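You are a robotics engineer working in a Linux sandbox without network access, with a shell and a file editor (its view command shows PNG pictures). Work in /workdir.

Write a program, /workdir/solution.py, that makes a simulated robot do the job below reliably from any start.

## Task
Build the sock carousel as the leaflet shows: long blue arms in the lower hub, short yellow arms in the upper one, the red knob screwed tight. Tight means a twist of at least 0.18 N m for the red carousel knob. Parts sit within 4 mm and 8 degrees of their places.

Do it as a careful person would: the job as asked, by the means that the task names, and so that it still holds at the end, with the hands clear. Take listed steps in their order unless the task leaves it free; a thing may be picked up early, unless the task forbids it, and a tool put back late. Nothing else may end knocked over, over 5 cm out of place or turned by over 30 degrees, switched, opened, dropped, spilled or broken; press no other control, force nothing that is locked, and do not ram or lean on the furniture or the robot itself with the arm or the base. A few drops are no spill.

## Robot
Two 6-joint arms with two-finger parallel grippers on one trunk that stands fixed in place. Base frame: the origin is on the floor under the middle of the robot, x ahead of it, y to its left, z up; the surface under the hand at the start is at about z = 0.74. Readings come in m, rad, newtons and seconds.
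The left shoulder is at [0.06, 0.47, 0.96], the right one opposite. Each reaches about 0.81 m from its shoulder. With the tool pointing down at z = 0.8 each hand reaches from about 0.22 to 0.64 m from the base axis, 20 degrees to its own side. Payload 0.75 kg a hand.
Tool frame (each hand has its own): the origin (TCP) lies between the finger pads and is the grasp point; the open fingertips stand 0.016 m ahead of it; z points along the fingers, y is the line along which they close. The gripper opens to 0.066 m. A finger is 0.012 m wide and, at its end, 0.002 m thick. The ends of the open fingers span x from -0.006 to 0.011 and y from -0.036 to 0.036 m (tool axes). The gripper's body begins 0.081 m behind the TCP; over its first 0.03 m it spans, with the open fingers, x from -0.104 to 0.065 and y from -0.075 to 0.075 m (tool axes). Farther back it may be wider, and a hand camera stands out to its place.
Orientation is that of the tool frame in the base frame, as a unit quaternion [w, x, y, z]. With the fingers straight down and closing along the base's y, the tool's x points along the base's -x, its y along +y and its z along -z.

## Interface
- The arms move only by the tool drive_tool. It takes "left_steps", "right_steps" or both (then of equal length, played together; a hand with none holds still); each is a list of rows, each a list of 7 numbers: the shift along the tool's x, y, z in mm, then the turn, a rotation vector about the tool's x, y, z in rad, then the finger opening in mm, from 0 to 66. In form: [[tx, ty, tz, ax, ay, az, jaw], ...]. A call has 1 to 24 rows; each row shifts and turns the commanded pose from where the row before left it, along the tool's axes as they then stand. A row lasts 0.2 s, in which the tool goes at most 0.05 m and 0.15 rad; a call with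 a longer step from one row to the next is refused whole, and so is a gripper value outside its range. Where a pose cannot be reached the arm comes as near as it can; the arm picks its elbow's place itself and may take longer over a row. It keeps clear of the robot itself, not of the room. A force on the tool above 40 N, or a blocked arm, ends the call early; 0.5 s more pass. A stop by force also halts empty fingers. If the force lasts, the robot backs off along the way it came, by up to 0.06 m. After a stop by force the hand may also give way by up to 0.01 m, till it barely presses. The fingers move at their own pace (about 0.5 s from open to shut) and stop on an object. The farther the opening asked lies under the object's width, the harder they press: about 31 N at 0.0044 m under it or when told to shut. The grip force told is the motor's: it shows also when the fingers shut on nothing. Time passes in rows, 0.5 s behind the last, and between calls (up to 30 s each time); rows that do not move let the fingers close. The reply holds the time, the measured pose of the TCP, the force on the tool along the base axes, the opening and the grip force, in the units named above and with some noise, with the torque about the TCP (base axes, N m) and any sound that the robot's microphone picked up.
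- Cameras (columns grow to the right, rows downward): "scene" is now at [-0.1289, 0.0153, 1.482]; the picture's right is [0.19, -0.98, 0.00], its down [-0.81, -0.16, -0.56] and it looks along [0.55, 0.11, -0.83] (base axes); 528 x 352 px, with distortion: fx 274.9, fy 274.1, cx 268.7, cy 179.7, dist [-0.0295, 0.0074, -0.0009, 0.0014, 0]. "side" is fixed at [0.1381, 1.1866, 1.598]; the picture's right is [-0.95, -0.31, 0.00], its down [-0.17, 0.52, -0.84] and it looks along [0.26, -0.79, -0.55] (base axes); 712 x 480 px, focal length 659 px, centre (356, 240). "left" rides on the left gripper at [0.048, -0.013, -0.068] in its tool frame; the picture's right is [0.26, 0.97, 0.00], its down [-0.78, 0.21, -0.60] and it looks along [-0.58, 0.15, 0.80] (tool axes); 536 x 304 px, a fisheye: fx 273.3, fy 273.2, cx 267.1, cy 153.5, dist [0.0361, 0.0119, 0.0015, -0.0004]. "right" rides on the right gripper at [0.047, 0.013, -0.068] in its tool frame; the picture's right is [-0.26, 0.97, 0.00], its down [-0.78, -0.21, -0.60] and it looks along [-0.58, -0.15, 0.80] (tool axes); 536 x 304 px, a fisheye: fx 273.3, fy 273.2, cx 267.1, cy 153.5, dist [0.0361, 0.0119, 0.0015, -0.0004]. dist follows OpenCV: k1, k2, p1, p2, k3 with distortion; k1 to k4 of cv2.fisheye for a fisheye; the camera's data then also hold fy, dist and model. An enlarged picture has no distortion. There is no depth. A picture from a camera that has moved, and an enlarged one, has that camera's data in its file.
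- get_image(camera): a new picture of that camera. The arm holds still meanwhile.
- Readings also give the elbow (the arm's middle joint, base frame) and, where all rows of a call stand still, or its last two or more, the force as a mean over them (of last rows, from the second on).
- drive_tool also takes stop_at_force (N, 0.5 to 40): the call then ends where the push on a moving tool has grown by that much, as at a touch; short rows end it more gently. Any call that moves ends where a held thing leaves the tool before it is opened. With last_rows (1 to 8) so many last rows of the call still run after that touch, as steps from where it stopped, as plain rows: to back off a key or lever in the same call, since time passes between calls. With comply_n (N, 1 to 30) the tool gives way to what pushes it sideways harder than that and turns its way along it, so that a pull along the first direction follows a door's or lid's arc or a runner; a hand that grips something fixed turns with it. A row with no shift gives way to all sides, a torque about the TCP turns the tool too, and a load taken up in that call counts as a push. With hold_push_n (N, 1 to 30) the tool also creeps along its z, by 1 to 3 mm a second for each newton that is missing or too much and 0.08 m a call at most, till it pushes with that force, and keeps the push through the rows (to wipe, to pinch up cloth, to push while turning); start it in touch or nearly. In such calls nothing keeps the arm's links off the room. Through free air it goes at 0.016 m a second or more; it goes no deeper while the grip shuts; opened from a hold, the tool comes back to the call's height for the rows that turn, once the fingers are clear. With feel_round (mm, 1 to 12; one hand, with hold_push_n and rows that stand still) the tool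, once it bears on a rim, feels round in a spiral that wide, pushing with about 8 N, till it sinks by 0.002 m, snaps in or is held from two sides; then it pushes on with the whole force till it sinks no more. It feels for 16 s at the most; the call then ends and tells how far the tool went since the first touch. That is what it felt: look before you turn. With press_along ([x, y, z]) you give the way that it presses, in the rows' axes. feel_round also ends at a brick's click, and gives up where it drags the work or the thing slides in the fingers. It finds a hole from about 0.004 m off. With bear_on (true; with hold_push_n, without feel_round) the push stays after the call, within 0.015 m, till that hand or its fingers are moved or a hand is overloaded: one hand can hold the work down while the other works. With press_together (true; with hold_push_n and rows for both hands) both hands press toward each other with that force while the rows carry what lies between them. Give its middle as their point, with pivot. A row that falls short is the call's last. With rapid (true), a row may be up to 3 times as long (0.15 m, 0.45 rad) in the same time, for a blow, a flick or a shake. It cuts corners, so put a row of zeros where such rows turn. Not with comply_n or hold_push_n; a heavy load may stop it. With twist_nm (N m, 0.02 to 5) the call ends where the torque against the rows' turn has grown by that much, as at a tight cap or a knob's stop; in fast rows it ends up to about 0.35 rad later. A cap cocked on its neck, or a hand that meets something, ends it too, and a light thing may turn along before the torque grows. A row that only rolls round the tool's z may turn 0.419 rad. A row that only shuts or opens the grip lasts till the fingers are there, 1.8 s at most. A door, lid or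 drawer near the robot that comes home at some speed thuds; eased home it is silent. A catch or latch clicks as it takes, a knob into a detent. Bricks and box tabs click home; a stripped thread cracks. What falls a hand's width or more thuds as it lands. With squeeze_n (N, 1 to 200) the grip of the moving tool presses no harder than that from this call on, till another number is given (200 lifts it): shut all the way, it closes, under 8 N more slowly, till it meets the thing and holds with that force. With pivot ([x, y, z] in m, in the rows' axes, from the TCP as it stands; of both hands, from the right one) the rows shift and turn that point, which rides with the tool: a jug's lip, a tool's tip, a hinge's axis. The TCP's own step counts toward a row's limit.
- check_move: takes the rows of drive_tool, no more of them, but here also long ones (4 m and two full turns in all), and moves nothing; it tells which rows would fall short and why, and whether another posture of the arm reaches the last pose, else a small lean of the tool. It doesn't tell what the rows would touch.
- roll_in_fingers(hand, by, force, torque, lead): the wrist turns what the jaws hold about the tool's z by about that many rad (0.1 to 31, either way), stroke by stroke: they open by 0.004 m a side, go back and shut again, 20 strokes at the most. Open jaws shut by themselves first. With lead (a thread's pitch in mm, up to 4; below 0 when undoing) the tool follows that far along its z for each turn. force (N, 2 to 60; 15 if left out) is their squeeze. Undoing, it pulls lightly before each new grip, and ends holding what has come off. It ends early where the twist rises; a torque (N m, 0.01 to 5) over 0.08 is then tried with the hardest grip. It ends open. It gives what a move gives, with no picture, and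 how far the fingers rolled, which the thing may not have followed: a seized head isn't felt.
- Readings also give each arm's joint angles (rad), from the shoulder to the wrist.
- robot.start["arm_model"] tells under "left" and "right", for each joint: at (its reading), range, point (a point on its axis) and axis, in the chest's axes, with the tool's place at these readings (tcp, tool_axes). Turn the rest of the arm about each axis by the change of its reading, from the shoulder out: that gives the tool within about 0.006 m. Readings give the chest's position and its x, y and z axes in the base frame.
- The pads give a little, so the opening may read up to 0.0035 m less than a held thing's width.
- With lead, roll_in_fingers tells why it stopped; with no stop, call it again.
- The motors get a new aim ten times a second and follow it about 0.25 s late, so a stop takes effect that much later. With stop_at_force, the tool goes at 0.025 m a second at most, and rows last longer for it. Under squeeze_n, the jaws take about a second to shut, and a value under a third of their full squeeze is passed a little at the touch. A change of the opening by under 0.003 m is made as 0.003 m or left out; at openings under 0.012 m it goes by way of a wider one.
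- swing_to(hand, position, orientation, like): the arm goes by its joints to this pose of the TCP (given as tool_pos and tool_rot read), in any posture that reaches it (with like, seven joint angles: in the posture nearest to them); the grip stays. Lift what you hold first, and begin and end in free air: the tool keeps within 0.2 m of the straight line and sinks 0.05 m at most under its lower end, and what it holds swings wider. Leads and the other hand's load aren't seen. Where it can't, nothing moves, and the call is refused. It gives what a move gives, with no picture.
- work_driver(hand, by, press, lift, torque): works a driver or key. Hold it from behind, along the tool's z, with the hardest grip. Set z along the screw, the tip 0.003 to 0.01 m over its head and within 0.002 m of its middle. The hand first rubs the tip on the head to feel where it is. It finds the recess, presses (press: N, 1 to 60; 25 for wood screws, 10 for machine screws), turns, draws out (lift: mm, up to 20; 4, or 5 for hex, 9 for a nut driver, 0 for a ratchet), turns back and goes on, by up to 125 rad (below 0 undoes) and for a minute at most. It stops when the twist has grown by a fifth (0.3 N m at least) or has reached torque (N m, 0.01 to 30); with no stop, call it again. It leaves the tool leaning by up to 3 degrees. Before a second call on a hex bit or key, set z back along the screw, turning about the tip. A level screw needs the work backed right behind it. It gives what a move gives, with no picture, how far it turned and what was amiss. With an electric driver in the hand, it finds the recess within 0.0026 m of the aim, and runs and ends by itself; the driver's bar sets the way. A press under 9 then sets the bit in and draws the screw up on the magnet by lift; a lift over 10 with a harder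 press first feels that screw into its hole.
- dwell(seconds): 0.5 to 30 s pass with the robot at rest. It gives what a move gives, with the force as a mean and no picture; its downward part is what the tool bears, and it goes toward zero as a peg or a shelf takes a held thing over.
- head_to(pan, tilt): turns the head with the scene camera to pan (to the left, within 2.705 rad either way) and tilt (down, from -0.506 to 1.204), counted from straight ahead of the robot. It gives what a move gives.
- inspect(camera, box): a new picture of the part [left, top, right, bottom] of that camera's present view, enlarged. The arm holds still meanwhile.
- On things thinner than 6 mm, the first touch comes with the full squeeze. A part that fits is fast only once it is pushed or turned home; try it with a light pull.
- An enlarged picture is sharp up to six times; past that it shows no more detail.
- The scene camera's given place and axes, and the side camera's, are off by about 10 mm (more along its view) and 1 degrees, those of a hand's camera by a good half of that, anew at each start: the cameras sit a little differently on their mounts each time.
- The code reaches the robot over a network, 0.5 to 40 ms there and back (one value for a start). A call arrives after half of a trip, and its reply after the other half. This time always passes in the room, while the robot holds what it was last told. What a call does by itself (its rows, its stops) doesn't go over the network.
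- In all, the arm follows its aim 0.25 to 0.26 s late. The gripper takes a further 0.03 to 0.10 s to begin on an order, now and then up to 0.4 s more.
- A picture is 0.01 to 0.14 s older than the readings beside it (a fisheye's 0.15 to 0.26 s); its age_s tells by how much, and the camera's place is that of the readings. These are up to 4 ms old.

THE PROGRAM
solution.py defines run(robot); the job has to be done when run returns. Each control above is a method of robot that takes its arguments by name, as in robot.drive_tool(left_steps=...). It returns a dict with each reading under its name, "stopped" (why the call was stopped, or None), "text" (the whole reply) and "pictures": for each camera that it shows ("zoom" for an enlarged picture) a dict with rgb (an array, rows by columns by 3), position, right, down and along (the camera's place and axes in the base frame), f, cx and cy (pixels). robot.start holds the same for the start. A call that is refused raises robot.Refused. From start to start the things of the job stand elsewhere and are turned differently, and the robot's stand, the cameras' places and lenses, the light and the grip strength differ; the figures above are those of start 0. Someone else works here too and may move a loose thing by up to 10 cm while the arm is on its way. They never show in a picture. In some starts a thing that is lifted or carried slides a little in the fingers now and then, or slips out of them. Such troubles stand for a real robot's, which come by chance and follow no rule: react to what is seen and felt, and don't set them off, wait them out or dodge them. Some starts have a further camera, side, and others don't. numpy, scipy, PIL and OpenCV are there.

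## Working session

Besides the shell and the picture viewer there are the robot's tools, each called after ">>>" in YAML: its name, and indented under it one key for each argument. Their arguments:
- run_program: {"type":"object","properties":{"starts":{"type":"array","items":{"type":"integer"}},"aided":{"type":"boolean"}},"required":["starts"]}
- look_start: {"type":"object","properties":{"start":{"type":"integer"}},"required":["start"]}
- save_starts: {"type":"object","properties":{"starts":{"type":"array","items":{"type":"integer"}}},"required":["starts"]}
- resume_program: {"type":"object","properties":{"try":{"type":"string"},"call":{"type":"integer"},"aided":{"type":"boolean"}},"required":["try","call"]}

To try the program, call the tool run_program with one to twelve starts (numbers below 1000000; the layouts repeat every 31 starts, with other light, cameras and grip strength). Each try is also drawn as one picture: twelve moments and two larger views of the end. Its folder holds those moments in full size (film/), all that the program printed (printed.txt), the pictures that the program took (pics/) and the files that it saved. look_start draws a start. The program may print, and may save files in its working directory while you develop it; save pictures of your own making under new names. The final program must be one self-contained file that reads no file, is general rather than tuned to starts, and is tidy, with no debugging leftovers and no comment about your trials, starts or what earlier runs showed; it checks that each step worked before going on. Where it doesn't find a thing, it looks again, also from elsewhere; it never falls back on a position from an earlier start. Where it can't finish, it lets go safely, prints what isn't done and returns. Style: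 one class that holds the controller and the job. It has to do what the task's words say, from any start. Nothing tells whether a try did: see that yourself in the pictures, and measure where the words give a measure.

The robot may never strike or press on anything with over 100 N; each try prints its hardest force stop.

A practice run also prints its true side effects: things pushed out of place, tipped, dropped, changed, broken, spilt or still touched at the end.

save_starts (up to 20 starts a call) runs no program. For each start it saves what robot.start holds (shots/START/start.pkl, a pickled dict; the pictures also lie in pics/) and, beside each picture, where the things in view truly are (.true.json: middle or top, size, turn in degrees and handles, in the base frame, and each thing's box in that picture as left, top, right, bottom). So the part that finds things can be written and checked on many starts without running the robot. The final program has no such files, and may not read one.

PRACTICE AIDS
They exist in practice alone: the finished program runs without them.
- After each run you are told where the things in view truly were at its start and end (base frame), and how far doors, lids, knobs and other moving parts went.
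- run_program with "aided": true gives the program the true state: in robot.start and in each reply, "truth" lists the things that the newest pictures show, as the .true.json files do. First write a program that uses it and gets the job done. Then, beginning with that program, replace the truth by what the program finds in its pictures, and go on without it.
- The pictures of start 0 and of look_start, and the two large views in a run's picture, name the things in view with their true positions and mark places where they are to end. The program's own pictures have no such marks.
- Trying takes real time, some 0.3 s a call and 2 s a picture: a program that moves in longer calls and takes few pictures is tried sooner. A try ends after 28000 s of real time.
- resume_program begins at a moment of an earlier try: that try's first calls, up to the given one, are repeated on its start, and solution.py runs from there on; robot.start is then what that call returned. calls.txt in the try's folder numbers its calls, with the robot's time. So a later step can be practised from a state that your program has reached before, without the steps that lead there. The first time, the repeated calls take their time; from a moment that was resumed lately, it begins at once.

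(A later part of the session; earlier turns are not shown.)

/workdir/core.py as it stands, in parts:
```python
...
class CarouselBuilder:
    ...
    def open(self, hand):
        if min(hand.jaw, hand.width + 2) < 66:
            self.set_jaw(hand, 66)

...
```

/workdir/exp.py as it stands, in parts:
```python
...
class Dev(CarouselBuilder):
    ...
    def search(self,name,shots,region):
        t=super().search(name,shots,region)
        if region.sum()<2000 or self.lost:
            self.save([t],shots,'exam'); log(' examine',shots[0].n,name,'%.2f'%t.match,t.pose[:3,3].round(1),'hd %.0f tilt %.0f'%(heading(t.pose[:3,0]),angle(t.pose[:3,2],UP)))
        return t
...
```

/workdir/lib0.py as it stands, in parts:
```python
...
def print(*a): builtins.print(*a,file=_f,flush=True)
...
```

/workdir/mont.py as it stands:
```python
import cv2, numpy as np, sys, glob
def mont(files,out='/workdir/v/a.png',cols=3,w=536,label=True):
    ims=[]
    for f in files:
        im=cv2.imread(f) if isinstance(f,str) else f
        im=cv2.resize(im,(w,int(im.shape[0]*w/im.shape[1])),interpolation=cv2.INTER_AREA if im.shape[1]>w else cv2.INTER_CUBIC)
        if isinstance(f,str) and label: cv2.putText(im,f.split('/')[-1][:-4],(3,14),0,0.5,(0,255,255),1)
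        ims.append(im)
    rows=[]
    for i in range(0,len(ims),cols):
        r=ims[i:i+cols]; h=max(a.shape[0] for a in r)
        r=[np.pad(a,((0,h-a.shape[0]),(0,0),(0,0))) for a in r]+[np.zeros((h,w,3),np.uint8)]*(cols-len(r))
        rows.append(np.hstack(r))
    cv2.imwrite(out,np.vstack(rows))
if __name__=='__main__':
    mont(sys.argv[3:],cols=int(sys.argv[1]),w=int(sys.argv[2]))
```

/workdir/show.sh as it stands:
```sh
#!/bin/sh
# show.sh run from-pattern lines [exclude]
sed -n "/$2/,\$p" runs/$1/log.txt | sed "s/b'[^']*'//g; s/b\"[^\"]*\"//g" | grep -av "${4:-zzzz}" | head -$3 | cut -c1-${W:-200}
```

```bash
cd /workdir; W=230 ./show.sh 028_start73 "STEP 8" 60 "creep"
```

```text
STEP 8 arm 5 of the blue hub
 examine 101 blue arm 0.98 [580.2 431.5 744.7] hd 178 tilt 92
plan blue arm [580. 431. 745.] ('left', 'right', (46, -11, 15, 0), (100, 4.7, -30, 0), 'room 2.8 cost 64', array([-12.,  54.,  74.,  16.,  55.,  70.])) 4.1s
 locate 103 arm 0.96 236 [580.01 431.52 744.73] [ 0.17  0.    0.03 -0.01  0.02  0.  ]
  glide left [534. 416. 781.] miss [ 1.2 -0.6 -0.5] [-0.2 -0.2 -0.2] q [-12.  51.  74.  16.  58.  71.] F [1.8, -0.6, 2.6] w 29.0
  jaw left (0, 200) 6.9 27.0 [-0.2  0.  -0.9]
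  glide left [533. 416. 804.] miss [ 0.5 -0.6  1.1] [-0.2 -0.2 -0. ] q [-12.  49.  74.  15.  61.  72.] F [0.0, 0.6, -6.0] w 6.9
meeting [ -38.   50.   95.   20.  -62. -131.] [496.  60. 930.] 0.7s
 refused swing_to it found no way there; nothing moved
 refused left [-12.  49.  74.  15.  61.  72.] -> [-25.  30.  88.  -0.  15. -12.] [571. 234. 943.] room 60 other [29. 45. 51. 12. 81. 76.]
 refused swing_to it found no way there; nothing moved
 refused left [-25.  30.  88.  -0.  15. -12.] -> [ -38.   50.   95.   20.  -62. -131.] [496.  60. 930.] room 60 other [29. 45. 51. 12. 81. 76.]
 refused swing_to it found no way there; nothing moved
 refused left [-25.  30.  88.  -0.  15. -12.] -> [-31.  40.  92.  10. -23. -72.] [575. 143. 931.] room 60 other [29. 45. 51. 12. 81. 76.]
 locate 105 arm 0.97 216 [497.97  36.64 894.16] [ 10.57  -5.98 -17.56   1.69   0.11   0.99]
  glide right [ 528.   65. 1007.] miss [-0.1  0.6 -1.4] [-0.1 -0.1 -0.1] q [ 48.  53.  64.  -5. -27.   7.] F [-8.1, -8.3, 1.2] w 27.8
  jaw right (0, 200) 6.2 27.3 [-1.4  1.3 -1.8]
  glide left [466. 101. 921.] miss [0.4 0.6 1.9] [0.1 0.1 0.2] q [ -35.   46.  107.   21.  -69. -130.] F [5.3, -5.4, -6.5] w 22.9
enter right blue arm cost=23.0 heading=23.0 q=[ 43.  53.  46. -12.  52.  25.] low=[ 43.  56.  50. -14.  46.  27.] slot=0 turn=0.0
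 observe [106] False 0.68 0.17 [0.41] part [-0.3 -0.  -0.7 -0.  -0.7  0. ] work [-0.8  1.1 -4.6] [-0.5  0.4 -6.6] cam [  0.9  12.5 -11.7] sep 0 tip [ 4.8 -0.7 24.2]
 observe [107] False 0.68 0.14 [0.46] part [-0.1  0.   0.   0.   0.4 -0. ] work [ 0.6  1.7 -4.6] [ 0.  -0.   3.4] cam [  6.3   8.2 -13.9] sep 0 tip [ 4.4 -1.4 24.1]
 observe [108] False 0.62 0.10 [0.34] part [-0.5 -0.  -0.9 -0.  -0.6  0. ] work [ -9.8   0.9 -12.1] [ 0.7 -0.3  9. ] cam [  1.2  11.5 -12.5] sep 0 tip [ 4.5 -1.6 22.6]
 observe [109] False 0.65 0.18 [0.45] part [-0.2 -0.   0.6  0.   0.5  0. ] work [ 0.2  5.1 -6.1] [ 0.5 -0.3  7.3] cam [  6.    8.1 -13.9] sep 0 tip [ 4.5 -1.8 23.4]
  glide right [554. -63. 923.] miss [-1.3 -0.  -1.5] [-0.1  0.2  0. ] q [ 43.  54.  44. -13.  53.  25.] F [-2.9, -1.9, -2.8] w 5.9
 observe [110] False 0.85 0.14 [0.54] part [-1.3  0.   2.3 -0.   0.5 -0. ] work [  7.4  -0.5 -10.3] [-0.4  0.1 -4.9] cam [ 12.1   2.3 -12. ] sep 0 tip [ 5.4 -2.2 30.6]
 observe [111] False 0.66 0.13 [0.4] part [-0.3 -0.   0.3  0.  -0.1  0. ] work [-1.3  5.4 -4.7] [0.5 0.  5.2] cam [  2.4  13.2 -11.7] sep 0 tip [ 6.6 -2.  30.1]
 observe [112] False 0.80 0.18 [0.55] part [-1.3  0.   2.2 -0.   0.6 -0. ] work [  8.    0.6 -10.7] [ 0.3  0.3 -2.5] cam [ 13.5   2.5 -12.7] sep 0 tip [ 5.9 -2.  33.6]
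 observe [113] False 0.68 0.12 [0.39] part [-0.4  0.   1.2  0.   0.  -0. ] work [ -8.9   0.8 -15.4] [ 0.3 -0.1  1.2] cam [  2.7  13.6 -10.8] sep 0 tip [ 7.3 -2.  34. ]
  glide right [556. -63. 935.] miss [-0.3 -0.1  0.9] [-0.1  0.   0. ] q [ 43.  53.  44. -13.  54.  25.] F [-1.1, -1.9, -4.0] w 5.9
 observe [114] False 0.77 0.43 [0.6] part [-0.5  0.   2.7 -0.   0.3 -0. ] work [ -0.4  10.6 -16.5] [ 0.2  0.6 12.6] cam [ 4.9 14.5 -9.3] sep 0 tip [ 8.1 -2.  38.9]
 observe [115] False 0.73 0.23 [0.55] part [ 0.  -0.   1.7  0.   0.5  0. ] work [0.1 0.5 0.6] [0.1 0.3 4.9] cam [  5.1  11.1 -11.7] sep 0 tip [ 9.1 -1.8 39.7]
 observe [116] False 0.90 0.11 [0.5] part [-1.2  0.   2.   0.   0.3 -0. ] work [ -2.6  10.3 -12.6] [ 0.6 -0.2  9.9] cam [  8.1  14.4 -10.1] sep 0 tip [ 8.5 -1.7 41.5]
 observe [117] False 0.74 0.29 [0.59] part [-0.  -0.   1.8  0.   0.4  0. ] work [0.4 0.4 0.2] [0.4 0.  4.7] cam [  5.2  11.  -11.8] sep 0 tip [ 9.8 -1.5 42.3]
  glide right [557. -62. 944.] miss [-0.3 -0.8 -2.9] [0.1 0.  0. ] q [ 43.  53.  42. -12.  55.  25.] F [-4.0, -3.4, -3.7] w 5.9
PRINT Setback: the blue arm does not go in. ['add_arm', 'insert', 'enter']
  glide right [558. -61. 950.] miss [-0.5 -0.2 -0.4] [-0.   0.1 -0. ] q [ 43.  53.  42. -13.  55.  25.] F [-4.0, -3.2, -4.1] w 5.9
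  glide right [ 426. -460.  784.] miss [0.6 0.  1.6] [ 0.  -0.2  0.1] q [ 17.  40. 102. -37.  53. 133.] F [-0.7, -0.5, 3.0] w 5.9
 sink True 23.3 of 25.0 extra calls 0
PRINT Setback: no place to put the blue arm down. ['recover', 'empty_hands', 'put_down']
  glide right [ 531. -540.  784.] miss [2.4 0.4 2.6] [-0.3  0.4 -0.2] q [ -2.  68.  46. -16.  93. 151.] F [-7.1, 0.2, 1.6] w 5.9
 sink True 22.9 of 25.0 extra calls 0
PRINT Setback: no place to put the blue arm down. ['recover', 'empty_hands', 'put_down']
  glide right [ 426. -460.  784.] miss [0.9 0.8 0.9] [-0.2  0.2  0.3] q [ 17.  41. 102. -37.  54. 133.] F [-4.8, -1.4, 2.6] w 5.9
 sink True 23.5 of 25.0 extra calls 0
PRINT Setback: no place to put the blue arm down. ['recover', 'empty_hands', 'put_down']
  glide right [ 531. -500.  784.] miss [-0.8  0.5  0. ] [ 0.3 -0.4 -0. ] q [  -8.   69.   42.   11.   96. -160.] F [-3.5, 0.0, 3.2] w 5.9
 sink True 25.3 of 25.0 extra calls 0
PRINT Setback: no place to put the blue arm down. ['recover', 'empty_hands', 'put_down']
FAILED Traceback (most recent call last):
  File "/workdir/exp.py", line 105, in go
    log('STEP',k,step[0]); b.persist(*step[1:]); b.checkpoint(k)
                           ~~~~~~~~~^^^^^^^^^^^
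  File "/workdir/core.py", line 2453, in persist
    raise RuntimeError("too many setbacks")
RuntimeError: too many setbacks
```

```bash
cd /workdir/runs/028_start73; ls | head -5; ls 10[3-9]* 11[0-7]*; ls pics | sed -n '1,3p'; python3 ../../mont.py 3 600 105_arm.jpg 106_obs.jpg 107_obs.jpg 110_obs.jpg 114_obs.jpg 116_obs.jpg
```

```text
002_hub.jpg
003_hub.jpg
004_hub.jpg
005_hub.jpg
006_hub.jpg
103_arm.jpg
105_arm.jpg
106_obs.jpg
107_obs.jpg
108_obs.jpg
109_obs.jpg
110_obs.jpg
111_obs.jpg
112_obs.jpg
113_obs.jpg
114_obs.jpg
115_obs.jpg
116_obs.jpg
117_obs.jpg
000_left.json
000_left.png
000_right.json
```

View /workdir/v/a.png

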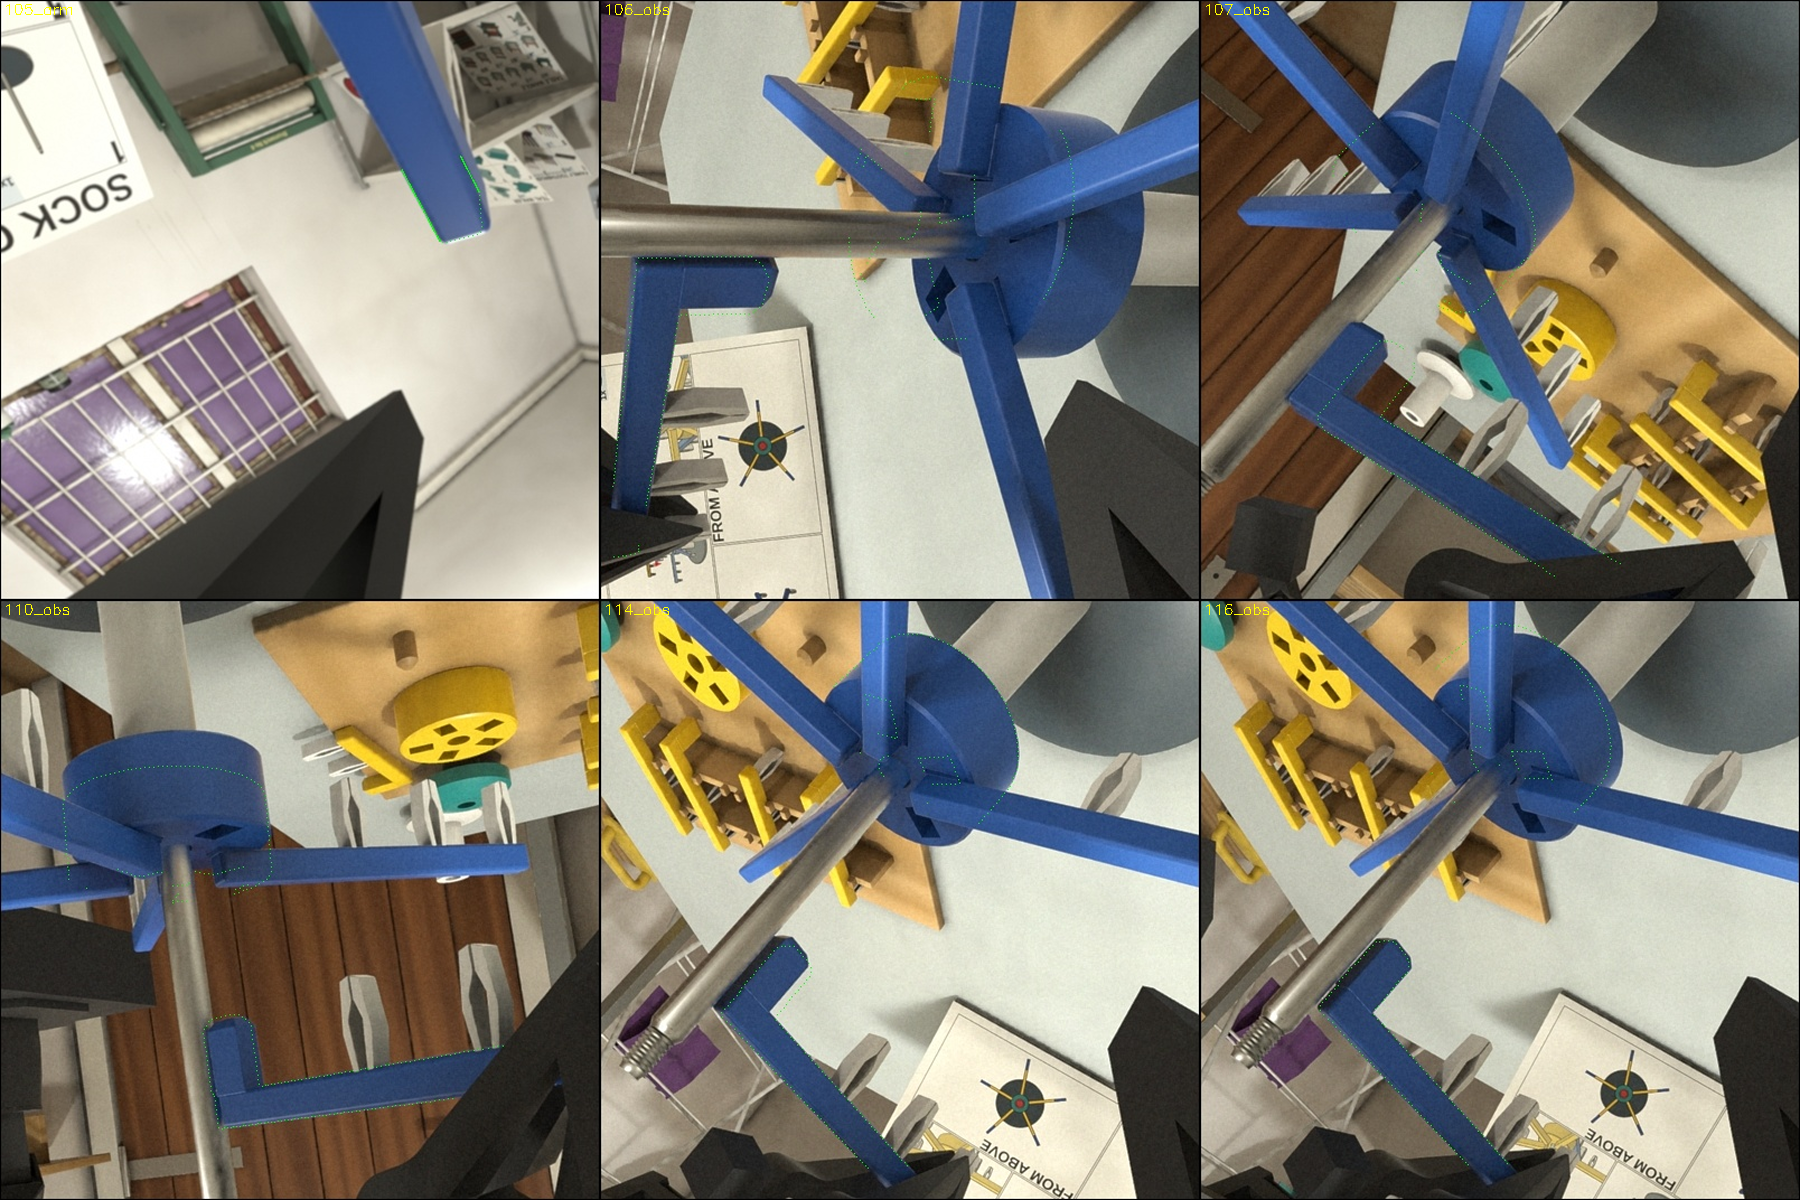

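```bash
cd /workdir; cat > st1.py <<'E'
import re,glob,sys,collections
rows=[]
for d in sorted(glob.glob('runs/02[678]_start*')):
    cur=None; plan=None
    for l in open(d+'/log.txt',errors='ignore'):
        if l.startswith('plan') and 'arm' in l[:18]:
            m=re.search(r"\('(\w+)', '(\w+)', \((.*?)\), \((.*?)\)",l)
            if m: plan=(m.group(1)!=m.group(2),eval(m.group(4)))
        if l.startswith('enter') and ' arm' in l[:24]:
            cur=dict(run=d[5:],col=l.split()[2],ho=plan[0],x=plan[1][0],lean=plan[1][2],obs=0,bad=0,sinks=[],tips=[],end='?',h=None); rows.append(cur)
        elif cur:
            if l.startswith(' observe'):
                cur['obs']+=1; cur['bad']+=' False ' in l
                t=re.search(r'tip \[(.*?)\]',l).group(1).split(); 
                if cur['sinks'] and float(t[2])<5: cur['tips'].append((float(t[1]),float(t[2])))
            if l.startswith(' sink'): cur['sinks'].append(l.split()[1][0]+l.split()[2])
            if l.startswith(' height'): cur['h']=l.split()[4]
            if l.startswith('confirm'): cur['end']=l.split()[-1]; cur=None
            elif l.startswith('PRINT'): cur['end']=l[15:50]; cur=None
by=collections.defaultdict(list)
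for r in rows: by[r['x']].append(r)
for x in sorted(by):
    R=by[x]; print(x,len(R),'clean',sum(len(r['sinks'])<=2 and r['end']=='True' for r in R),'ok',sum(r['end']=='True' for r in R),'badobs',sum(r['bad']>0 for r in R))
for r in rows:
    if len(r['sinks'])>2 or r['end']!='True' or r['bad']: print(r['run'],r['col'],'HO' if r['ho'] else '  ',r['x'],r['lean'],'obs',r['obs'],r['bad'],r['sinks'],r['tips'],r['end'],r['h'])
E
python3 st1.py
```

```text
30 43 clean 31 ok 40 badobs 6
38 22 clean 18 ok 21 badobs 5
46 27 clean 22 ok 26 badobs 2
54 3 clean 1 ok 3 badobs 1
63 9 clean 6 ok 9 badobs 2
72 20 clean 17 ok 20 badobs 2
85 16 clean 15 ok 15 badobs 0
100 15 clean 11 ok 12 badobs 3
027_start22 blue HO 72 60 obs 8 1 ['T7.9', 'T16.2', 'T6.3', 'T15.7'] [(-0.3, -5.4), (0.7, -23.0), (-0.3, -5.3), (-0.3, -19.7)] True 1.9
027_start22 blue    30 30 obs 11 1 ['F4.0', 'F1.3', 'T10.6', 'T17.9'] [(0.4, -4.3), (-0.1, -1.9), (-0.3, -5.3), (-0.5, -20.8)] True 2.0
027_start22 blue HO 54 15 obs 10 0 ['F3.2', 'F2.4', 'T10.5', 'T13.6'] [(0.0, 0.9), (0.3, -0.2), (0.1, -7.3), (-0.3, -19.7)] True 0.7
027_start22 yellow HO 46 45 obs 7 1 ['T7.4', 'T9.2', 'T14.8'] [(-1.1, -14.0), (0.1, -5.2), (-0.2, -20.0)] True 1.2
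027_start24 blue    38 30 obs 6 1 ['T10.5', 'T13.6'] [(0.7, -7.1), (0.4, -19.9)] True -0.8
027_start24 blue HO 46 30 obs 9 0 ['F2.6', 'T5.7', 'F2.7'] [(-1.5, -0.5), (-0.2, -2.0), (0.6, -2.3)] the blue arm does not go in. ['add_ None
027_start24 blue    30 30 obs 11 0 ['F6.4', 'F0.4'] [(-0.4, -1.3), (0.4, 1.5)] the blue arm does not go in. ['add_ None
027_start24 blue    30 30 obs 5 0 ['T8.8', 'F6.3', 'T9.5'] [(-1.1, -5.2), (-1.1, -11.4), (-1.4, -19.5)] True 1.5
027_start65 blue    30 30 obs 8 1 ['T7.0', 'T8.2', 'T14.7'] [(-1.0, -5.3), (-1.0, -6.3), (-1.2, -21.0)] True 5.8
027_start65 yellow    38 60 obs 10 1 ['T8.0', 'T9.9', 'T3.8'] [(0.3, -2.1), (0.1, 2.7), (1.4, -2.5)] the yellow arm does not go in. ['ad None
027_start66 blue    63 0 obs 11 4 ['T6.3', 'T9.5', 'T14.8'] [(0.8, 1.0), (0.2, -7.4), (-0.1, -20.1)] True 6.6
027_start67 blue    85 -15 obs 12 0 ['T7.0'] [] the blue arm does not go in. ['add_ None
027_start67 yellow    30 45 obs 10 1 ['T11.0', 'T6.7', 'T4.9', 'T15.9'] [(0.7, -5.6), (0.6, -2.1), (0.3, -4.3), (0.5, -20.4)] True 1.2
027_start69 blue    30 30 obs 7 0 ['F5.1', 'T7.9', 'T14.6'] [(0.5, -2.2), (0.3, -6.0), (-0.2, -20.5)] True 1.2
027_start69 blue    100 -15 obs 8 2 ['T6.1', 'T17.4'] [(-0.5, -3.2), (-0.8, -14.1)] True 9.5
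027_start75 blue    100 -15 obs 1 0 [] [] it found no way there; nothing move None
027_start75 yellow    46 30 obs 10 0 ['F8.8', 'T7.2', 'T9.9', 'T13.2'] [(0.6, -2.5), (-1.3, -0.8), (0.1, -7.4), (-0.1, -20.1)] True 1.2
027_start75 yellow    38 15 obs 14 1 ['F3.6', 'T9.8', 'F17.4'] [(0.9, 0.4), (-0.0, -4.8), (0.6, -21.2)] True 0.6
028_start64 blue    63 15 obs 8 1 ['T10.9', 'T5.8', 'F15.3'] [(1.8, 0.6), (0.1, -4.8), (-0.3, -19.9)] True 1.4
028_start64 blue    100 -15 obs 11 2 ['T6.3', 'T9.3', 'T12.2'] [(-0.8, -1.0), (-5.9, 4.6), (1.2, -7.2), (0.8, -15.0)] True 3.1
028_start64 yellow    54 -45 obs 12 1 ['F1.8', 'F1.5', 'T12.6', 'F2.0', 'T16.1'] [(2.6, -4.5), (2.5, -7.0), (3.3, -19.0)] True 1.2
028_start64 yellow    38 15 obs 11 1 ['T7.3', 'F1.5', 'T7.8', 'F17.5'] [(-0.3, -10.4), (-0.0, 1.6), (0.2, -4.5), (1.2, -20.8)] True 1.4
028_start64 yellow    30 30 obs 12 0 ['F2.8', 'T10.8', 'F10.7'] [(0.3, 0.1), (-0.4, -8.5), (-0.7, -19.0)] True 0.8
028_start68 blue HO 30 30 obs 9 1 ['F3.5', 'T10.1', 'T14.7'] [(-1.2, 3.8), (0.7, -5.7), (0.8, -20.2)] True 0.6
028_start68 yellow HO 72 45 obs 7 0 ['F3.4', 'T7.6', 'F16.1'] [(1.3, -0.5), (0.2, -5.0), (0.5, -19.9)] True 0.9
028_start68 yellow HO 30 -15 obs 11 4 ['T10.1', 'T8.3', 'T6.9'] [(0.9, -1.3), (0.8, -0.4), (0.1, 0.2)] the yellow arm does not go in. ['ad None
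028_start70 blue    63 0 obs 8 0 ['F3.9', 'T9.8', 'T11.6'] [(0.3, 1.7), (0.9, -8.1), (0.6, -19.4)] True 0.4
028_start70 yellow HO 72 60 obs 5 1 ['T11.3', 'F14.3'] [(1.5, -2.3), (1.4, -13.6)] True 1.0
028_start70 yellow    30 45 obs 1 0 [] [] a straight move is out of reach. [' None
028_start71 blue    46 15 obs 7 0 ['F3.1', 'T8.6', 'T12.4'] [(0.7, 1.4), (-0.7, -7.6), (-0.3, -20.1)] True 1.4
028_start71 yellow HO 30 30 obs 9 1 ['T11.2', 'F11.8', 'T8.5', 'F13.3'] [(0.0, -7.4), (-0.1, -9.2), (0.3, -5.4), (-1.0, -18.6)] True 1.1
028_start71 yellow    30 45 obs 11 0 ['F2.8', 'T12.1', 'F12.2', 'T8.9', 'F14.5'] [(-0.6, 0.1), (-0.5, -1.1), (0.5, -14.8), (0.1, -5.7), (0.4, -20.0)] True 0.6
028_start73 blue HO 72 60 obs 10 0 ['F2.8', 'F2.5', 'T8.1', 'T15.5'] [(-1.1, -0.3), (2.2, 0.3), (0.3, -5.3), (0.8, -20.3)] True 1.3
028_start73 blue    38 30 obs 7 0 ['T6.0', 'T8.9', 'T15.4'] [(0.5, 1.3), (-0.7, -5.2), (-0.8, -20.1)] True 0.3
028_start73 blue HO 100 -30 obs 12 12 [] [] the blue arm does not go in. ['add_ None
028_start74 blue    100 -30 obs 7 0 ['T10.0', 'F2.8', 'T17.6'] [(1.3, -2.3), (1.9, -2.5), (3.5, -3.2)] stopped in row 4 (left hand): the a None
028_start74 blue HO 38 60 obs 6 2 ['T6.5', 'T16.3'] [(0.4, -4.3), (0.5, -18.7)] True 1.6
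028_start76 blue    46 45 obs 11 1 ['F3.1', 'T9.3', 'T9.4', 'T15.0'] [(1.4, -0.2), (-0.6, -8.3), (0.6, -5.2), (0.6, -19.8)] True 1.4
```

```bash
cd /workdir; W=230 ./show.sh 028_start70 "STEP 14" 90 "creep"
```

```text
STEP 14 arm 4 of the yellow hub
 examine 175 yellow arm 0.94 [ 444.3 -299.1  749.6] hd -6 tilt 93
plan yellow arm [ 444. -299.  750.] ('right', 'left', (0, -11, 15, 0), (38, 4.7, -15, 180), 'room 2.9 cost 42', array([ 30.,  49.,  83., -12.,  56., -47.])) 5.9s
 locate 177 arm 0.73 68 [ 444.13 -299.79  749.59] [-0.13  0.03  0.67 -0.    0.05  0.  ]
  glide right [ 446. -283.  786.] miss [1.6 0.2 0.1] [-0.1 -0.2  0.1] q [ 30.  46.  83. -11.  59. -47.] F [0.6, 0.5, 2.6] w 31.0
  jaw right (0, 200) 10.1 32.5 [-0.  -0.5 -0.4]
  glide right [ 445. -284.  808.] miss [ 0.8 -0.   0.9] [ 0.2 -0.   0.2] q [ 30.  44.  83. -11.  62. -48.] F [-0.8, -1.0, -5.0] w 10.1
meeting [ 22.  32. 102.  85.  58.  23.] [ 412. -150.  930.] 2.4s
 locate 179 arm 0.29 -35 [ 391.74 -129.13  930.53] [11.42  1.64  6.28  0.29 -0.41 -0.43]
PRINT Setback: the yellow arm is no longer in its place. ['add_arm', 'fetch', 'hand_over', 'take', 'glance']
  glide right [ 411. -430.  769.] miss [-0.6 -0.6  0.2] [0.1 0.2 0.1] q [ 15.  37. 106. -22.  42. -58.] F [2.1, 0.7, 2.9] w 10.4
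 sink False 12.5 of 25.0 extra calls -3
  glide right [ 414. -416.  807.] miss [ 0.8 -0.5  1.5] [ 0.2 -0.2  0.2] q [ 17.  33. 104. -19.  50. -60.] F [-0.8, -0.7, -6.2] w 21.2
PUT yellow arm [ 413. -445.  745.] tilt 90
 locate 180 foot 0.74 69 [426.57 105.31 740.21] [ 1.87 -6.17  0.21  0.06  0.06  0.  ]
 find_turn 181 [0.28 0.92 0.83 0.78 0.6  0.41] [66.4 67.1 65.8 67.4 66.1 67.3]
 find_turn 183 [0.67 1.   0.68 0.94] [4.4 4.5 3.6 4.6]
 examine 185 yellow arm 0.94 [ 570.1 -341.7  748.4] hd 175 tilt 91
plan yellow arm [ 570. -342.  748.] ('right', 'left', (0, -11, 45, 0), (30, 4.7, -15, 180), 'room 4.8 cost 40', array([-4., 62., 68., 52., 61., 60.])) 5.7s
 locate 187 arm 0.92 97 [ 569.36 -342.19  748.37] [ 0.68 -0.02 -0.59 -0.   -0.04  0.  ]
  glide right [ 567. -368.  783.] miss [-0.9 -0.3  0.1] [ 0.2 -0.1 -0.1] q [-4. 60. 69. 51. 63. 62.] F [-0.9, 0.2, 3.3] w 31.0
  jaw right (0, 200) 10.1 33.2 [-0.1 -0.1 -0.4]
PRINT Setback: the yellow arm slipped out of the fingers. ['add_arm', 'fetch', 'pick_up', 'glide', 'follow', 'drive', 'check', 'miss']
STOP swing_to stopped (right hand): the held thing left the tool; the commanded pose is now the measured one
TEXT 1195 swing_to stopped (right hand): the held thing left the tool; the commanded pose is now the measured one
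PRINT Setback: stopped (right hand): the held thing left the tool; the commanded pose is now the measured one. ['recover', 'empty_hands', 'swing', 'check']
 locate 188 foot 0.85 95 [426.15 105.26 740.43] [-0.42 -0.05  0.43  0.09  0.06 -0.  ]
 find_turn 189 [0.26 0.92 0.85 0.72 0.6  0.4 ] [66.8 67.  66.2 67.3 66.1 67.2]
 find_turn 191 [0.69 1.   0.66 0.94] [4.2 4.1 3.  4.5]
 examine 193 yellow arm 0.82 [ 563.9 -375.7  751.5] hd 154 tilt 84
 examine 194 yellow arm 0.81 [ 574.2 -380.   744.8] hd 154 tilt 91
 examine 196 yellow arm 0.77 [ 574.4 -380.4  745.2] hd 154 tilt 92
plan yellow arm [ 574. -380.  745.] ('right', 'left', (80, -11, 30, 0), (30, 4.7, -15, 180), 'room 6.9 cost 36', array([ 2., 46., 95., 45., 40., 84.])) 4.1s
 locate 198 arm 0.75 70 [ 573.69 -380.2   745.21] [ 0.75 -0.08 -0.15  0.01  0.07 -0.  ]
  glide right [ 494. -365.  789.] miss [-0.1  0.4  0.2] [ 0.1 -0.1 -0.1] q [ 2. 42. 95. 43. 42. 87.] F [2.0, -0.5, 2.9] w 28.7
  jaw right (0, 200) 0.0 25.6 [ 0.3  0.  -0.4]
  glide right [ 495. -365.  809.] miss [0.7 0.1 0.3] [-0.3  0.1  0. ] q [ 2. 40. 95. 40. 44. 90.] F [4.6, -0.2, -4.9] w 29.0
PRINT Setback: the yellow arm was missed. ['add_arm', 'fetch', 'pick_up', 'take']
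 locate 199 foot 0.82 88 [425.91 105.16 740.53] [-0.66 -0.15  0.53  0.08  0.07  0.  ]
 find_turn 200 [0.26 0.94 0.86 0.74 0.6  0.4 ] [66.2 67.  66.2 67.3 66.2 67.3]
 find_turn 202 [0.7  1.   0.67 0.94] [4.1 3.9 2.9 4.4]
 examine 204 yellow arm 0.83 [ 574.4 -380.1  746.1] hd 154 tilt 95
plan yellow arm [ 574. -380.  746.] ('right', 'left', (0, -11, 15, 180), (54, 4.7, -30, 180), 'room 5.4 cost 36', array([  4.,  58.,  64.,  14.,  57., -67.])) 3.2s
 locate 206 arm 0.77 70 [ 573.49 -380.39  746.11] [ 0.71 -0.12 -0.63  0.01  0.11 -0.01]
  glide right [ 570. -391.  784.] miss [ 0.5 -0.1  0.2] [-0.1 -0.1 -0.1] q [  4.  56.  65.  13.  60. -66.] F [1.9, -0.5, 2.5] w 31.0
  jaw right (0, 200) 0.0 26.0 [-0.5  0.2 -0.8]
  glide right [ 571. -391.  804.] miss [-0.8  0.2  0.2] [-0.   0.1  0.3] q [  4.  54.  63.  13.  62. -66.] F [0.0, -0.1, -5.5] w 31.0
PRINT Setback: the yellow arm was missed. ['add_arm', 'fetch', 'pick_up', 'take']
FAILED Traceback (most recent call last):
  File "/workdir/exp.py", line 105, in go
    log('STEP',k,step[0]); b.persist(*step[1:]); b.checkpoint(k)
                           ~~~~~~~~~^^^^^^^^^^^
  File "/workdir/core.py", line 2453, in persist
    raise RuntimeError("too many setbacks")
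RuntimeError: too many setbacks
```

```bash
cd /workdir/runs/028_start70; ls 179* 18[5-7]* 19[3-8]* 20[4-6]*; python3 ../../mont.py 3 560 179_arm.jpg 187_arm.jpg 196_exam.jpg 198_arm.jpg 204_exam.jpg 206_arm.jpg; grep -a -A8 "locate 198\|locate 206\|locate 187" log.txt | cut -c1-170
```

```text
179_arm.jpg
185_exam.jpg
186_exam.jpg
187_arm.jpg
193_exam.jpg
194_exam.jpg
195_exam.jpg
196_exam.jpg
197_exam.jpg
198_arm.jpg
204_exam.jpg
205_exam.jpg
206_arm.jpg
 locate 187 arm 0.92 97 [ 569.36 -342.19  748.37] [ 0.68 -0.02 -0.59 -0.   -0.04  0.  ]
  glide right [ 567. -368.  783.] miss [-0.9 -0.3  0.1] [ 0.2 -0.1 -0.1] q [-4. 60. 69. 51. 63. 62.] F [-0.9, 0.2, 3.3] w 31.0
  creep [-0.9 -0.3 -4.9] cmd [-2.4 -1.1 -6.1] -> [ 1.2 -0.2  0.2] F [2.6, -0.1, 2.5]
  creep [ 1.2 -0.2 -8.8] cmd [ 4.9 -0.6 -5.8] -> [-1.4  0.3  0.1] F [-9.3, 0.8, 2.9]
  creep [-1.4  0.3 -7.9] cmd [ -4.8   0.2 -11.2] -> [ 0.7  0.3 -0.6] F [2.4, -0.3, 2.1]
  jaw right (0, 200) 10.1 33.2 [-0.1 -0.1 -0.4]
PRINT Setback: the yellow arm slipped out of the fingers. ['add_arm', 'fetch', 'pick_up', 'glide', 'follow', 'drive', 'check', 'miss']
STOP swing_to stopped (right hand): the held thing left the tool; the commanded pose is now the measured one
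TEXT 1195 swing_to stopped (right hand): the held thing left the tool; the commanded pose is now the measured one
--
 locate 198 arm 0.75 70 [ 573.69 -380.2   745.21] [ 0.75 -0.08 -0.15  0.01  0.07 -0.  ]
  glide right [ 494. -365.  789.] miss [-0.1  0.4  0.2] [ 0.1 -0.1 -0.1] q [ 2. 42. 95. 43. 42. 87.] F [2.0, -0.5, 2.9] w 28.7
  creep [-0.1  0.4 -4.9] cmd [-0.2  1.  -4.8] -> [-0.3 -0.6  0.2] F [1.4, -0.5, 3.5]
  creep [-0.3 -0.6 -8.8] cmd [ 5.1 -2.1 -6. ] -> [ 0.6 -0.2 -0. ] F [-6.6, 0.0, 3.0]
  creep [ 0.6 -0.2 -8. ] cmd [ 0.7 -0.3 -8. ] -> [-1.   0.3 -0.7] F [-4.3, 0.2, 3.7]
  jaw right (0, 200) 0.0 25.6 [ 0.3  0.  -0.4]
  glide right [ 495. -365.  809.] miss [0.7 0.1 0.3] [-0.3  0.1  0. ] q [ 2. 40. 95. 40. 44. 90.] F [4.6, -0.2, -4.9] w 29.0
PRINT Setback: the yellow arm was missed. ['add_arm', 'fetch', 'pick_up', 'take']
 locate 199 foot 0.82 88 [425.91 105.16 740.53] [-0.66 -0.15  0.53  0.08  0.07  0.  ]
--
 locate 206 arm 0.77 70 [ 573.49 -380.39  746.11] [ 0.71 -0.12 -0.63  0.01  0.11 -0.01]
  glide right [ 570. -391.  784.] miss [ 0.5 -0.1  0.2] [-0.1 -0.1 -0.1] q [  4.  56.  65.  13.  60. -66.] F [1.9, -0.5, 2.5] w 31.0
  creep [ 0.5 -0.1 -4.8] cmd [ 3.6 -0.6 -1.5] -> [ 0.1 -0.1  0.5] F [-10.8, -0.2, 1.9]
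  creep [ 0.1 -0.1 -8.5] cmd [ 1.7 -0.1 -8.5] -> [ 0.  -0.3 -0.5] F [-9.3, 0.1, 2.6]
  creep [ 0.  -0.3 -8.5] cmd [ -4.5  -0.4 -11.7] -> [-1.1  0.1 -0.4] F [3.4, 1.4, 2.9]
  jaw right (0, 200) 0.0 26.0 [-0.5  0.2 -0.8]
  glide right [ 571. -391.  804.] miss [-0.8  0.2  0.2] [-0.   0.1  0.3] q [  4.  54.  63.  13.  62. -66.] F [0.0, -0.1, -5.5] w 31.0
PRINT Setback: the yellow arm was missed. ['add_arm', 'fetch', 'pick_up', 'take']
FAILED Traceback (most recent call last):
```

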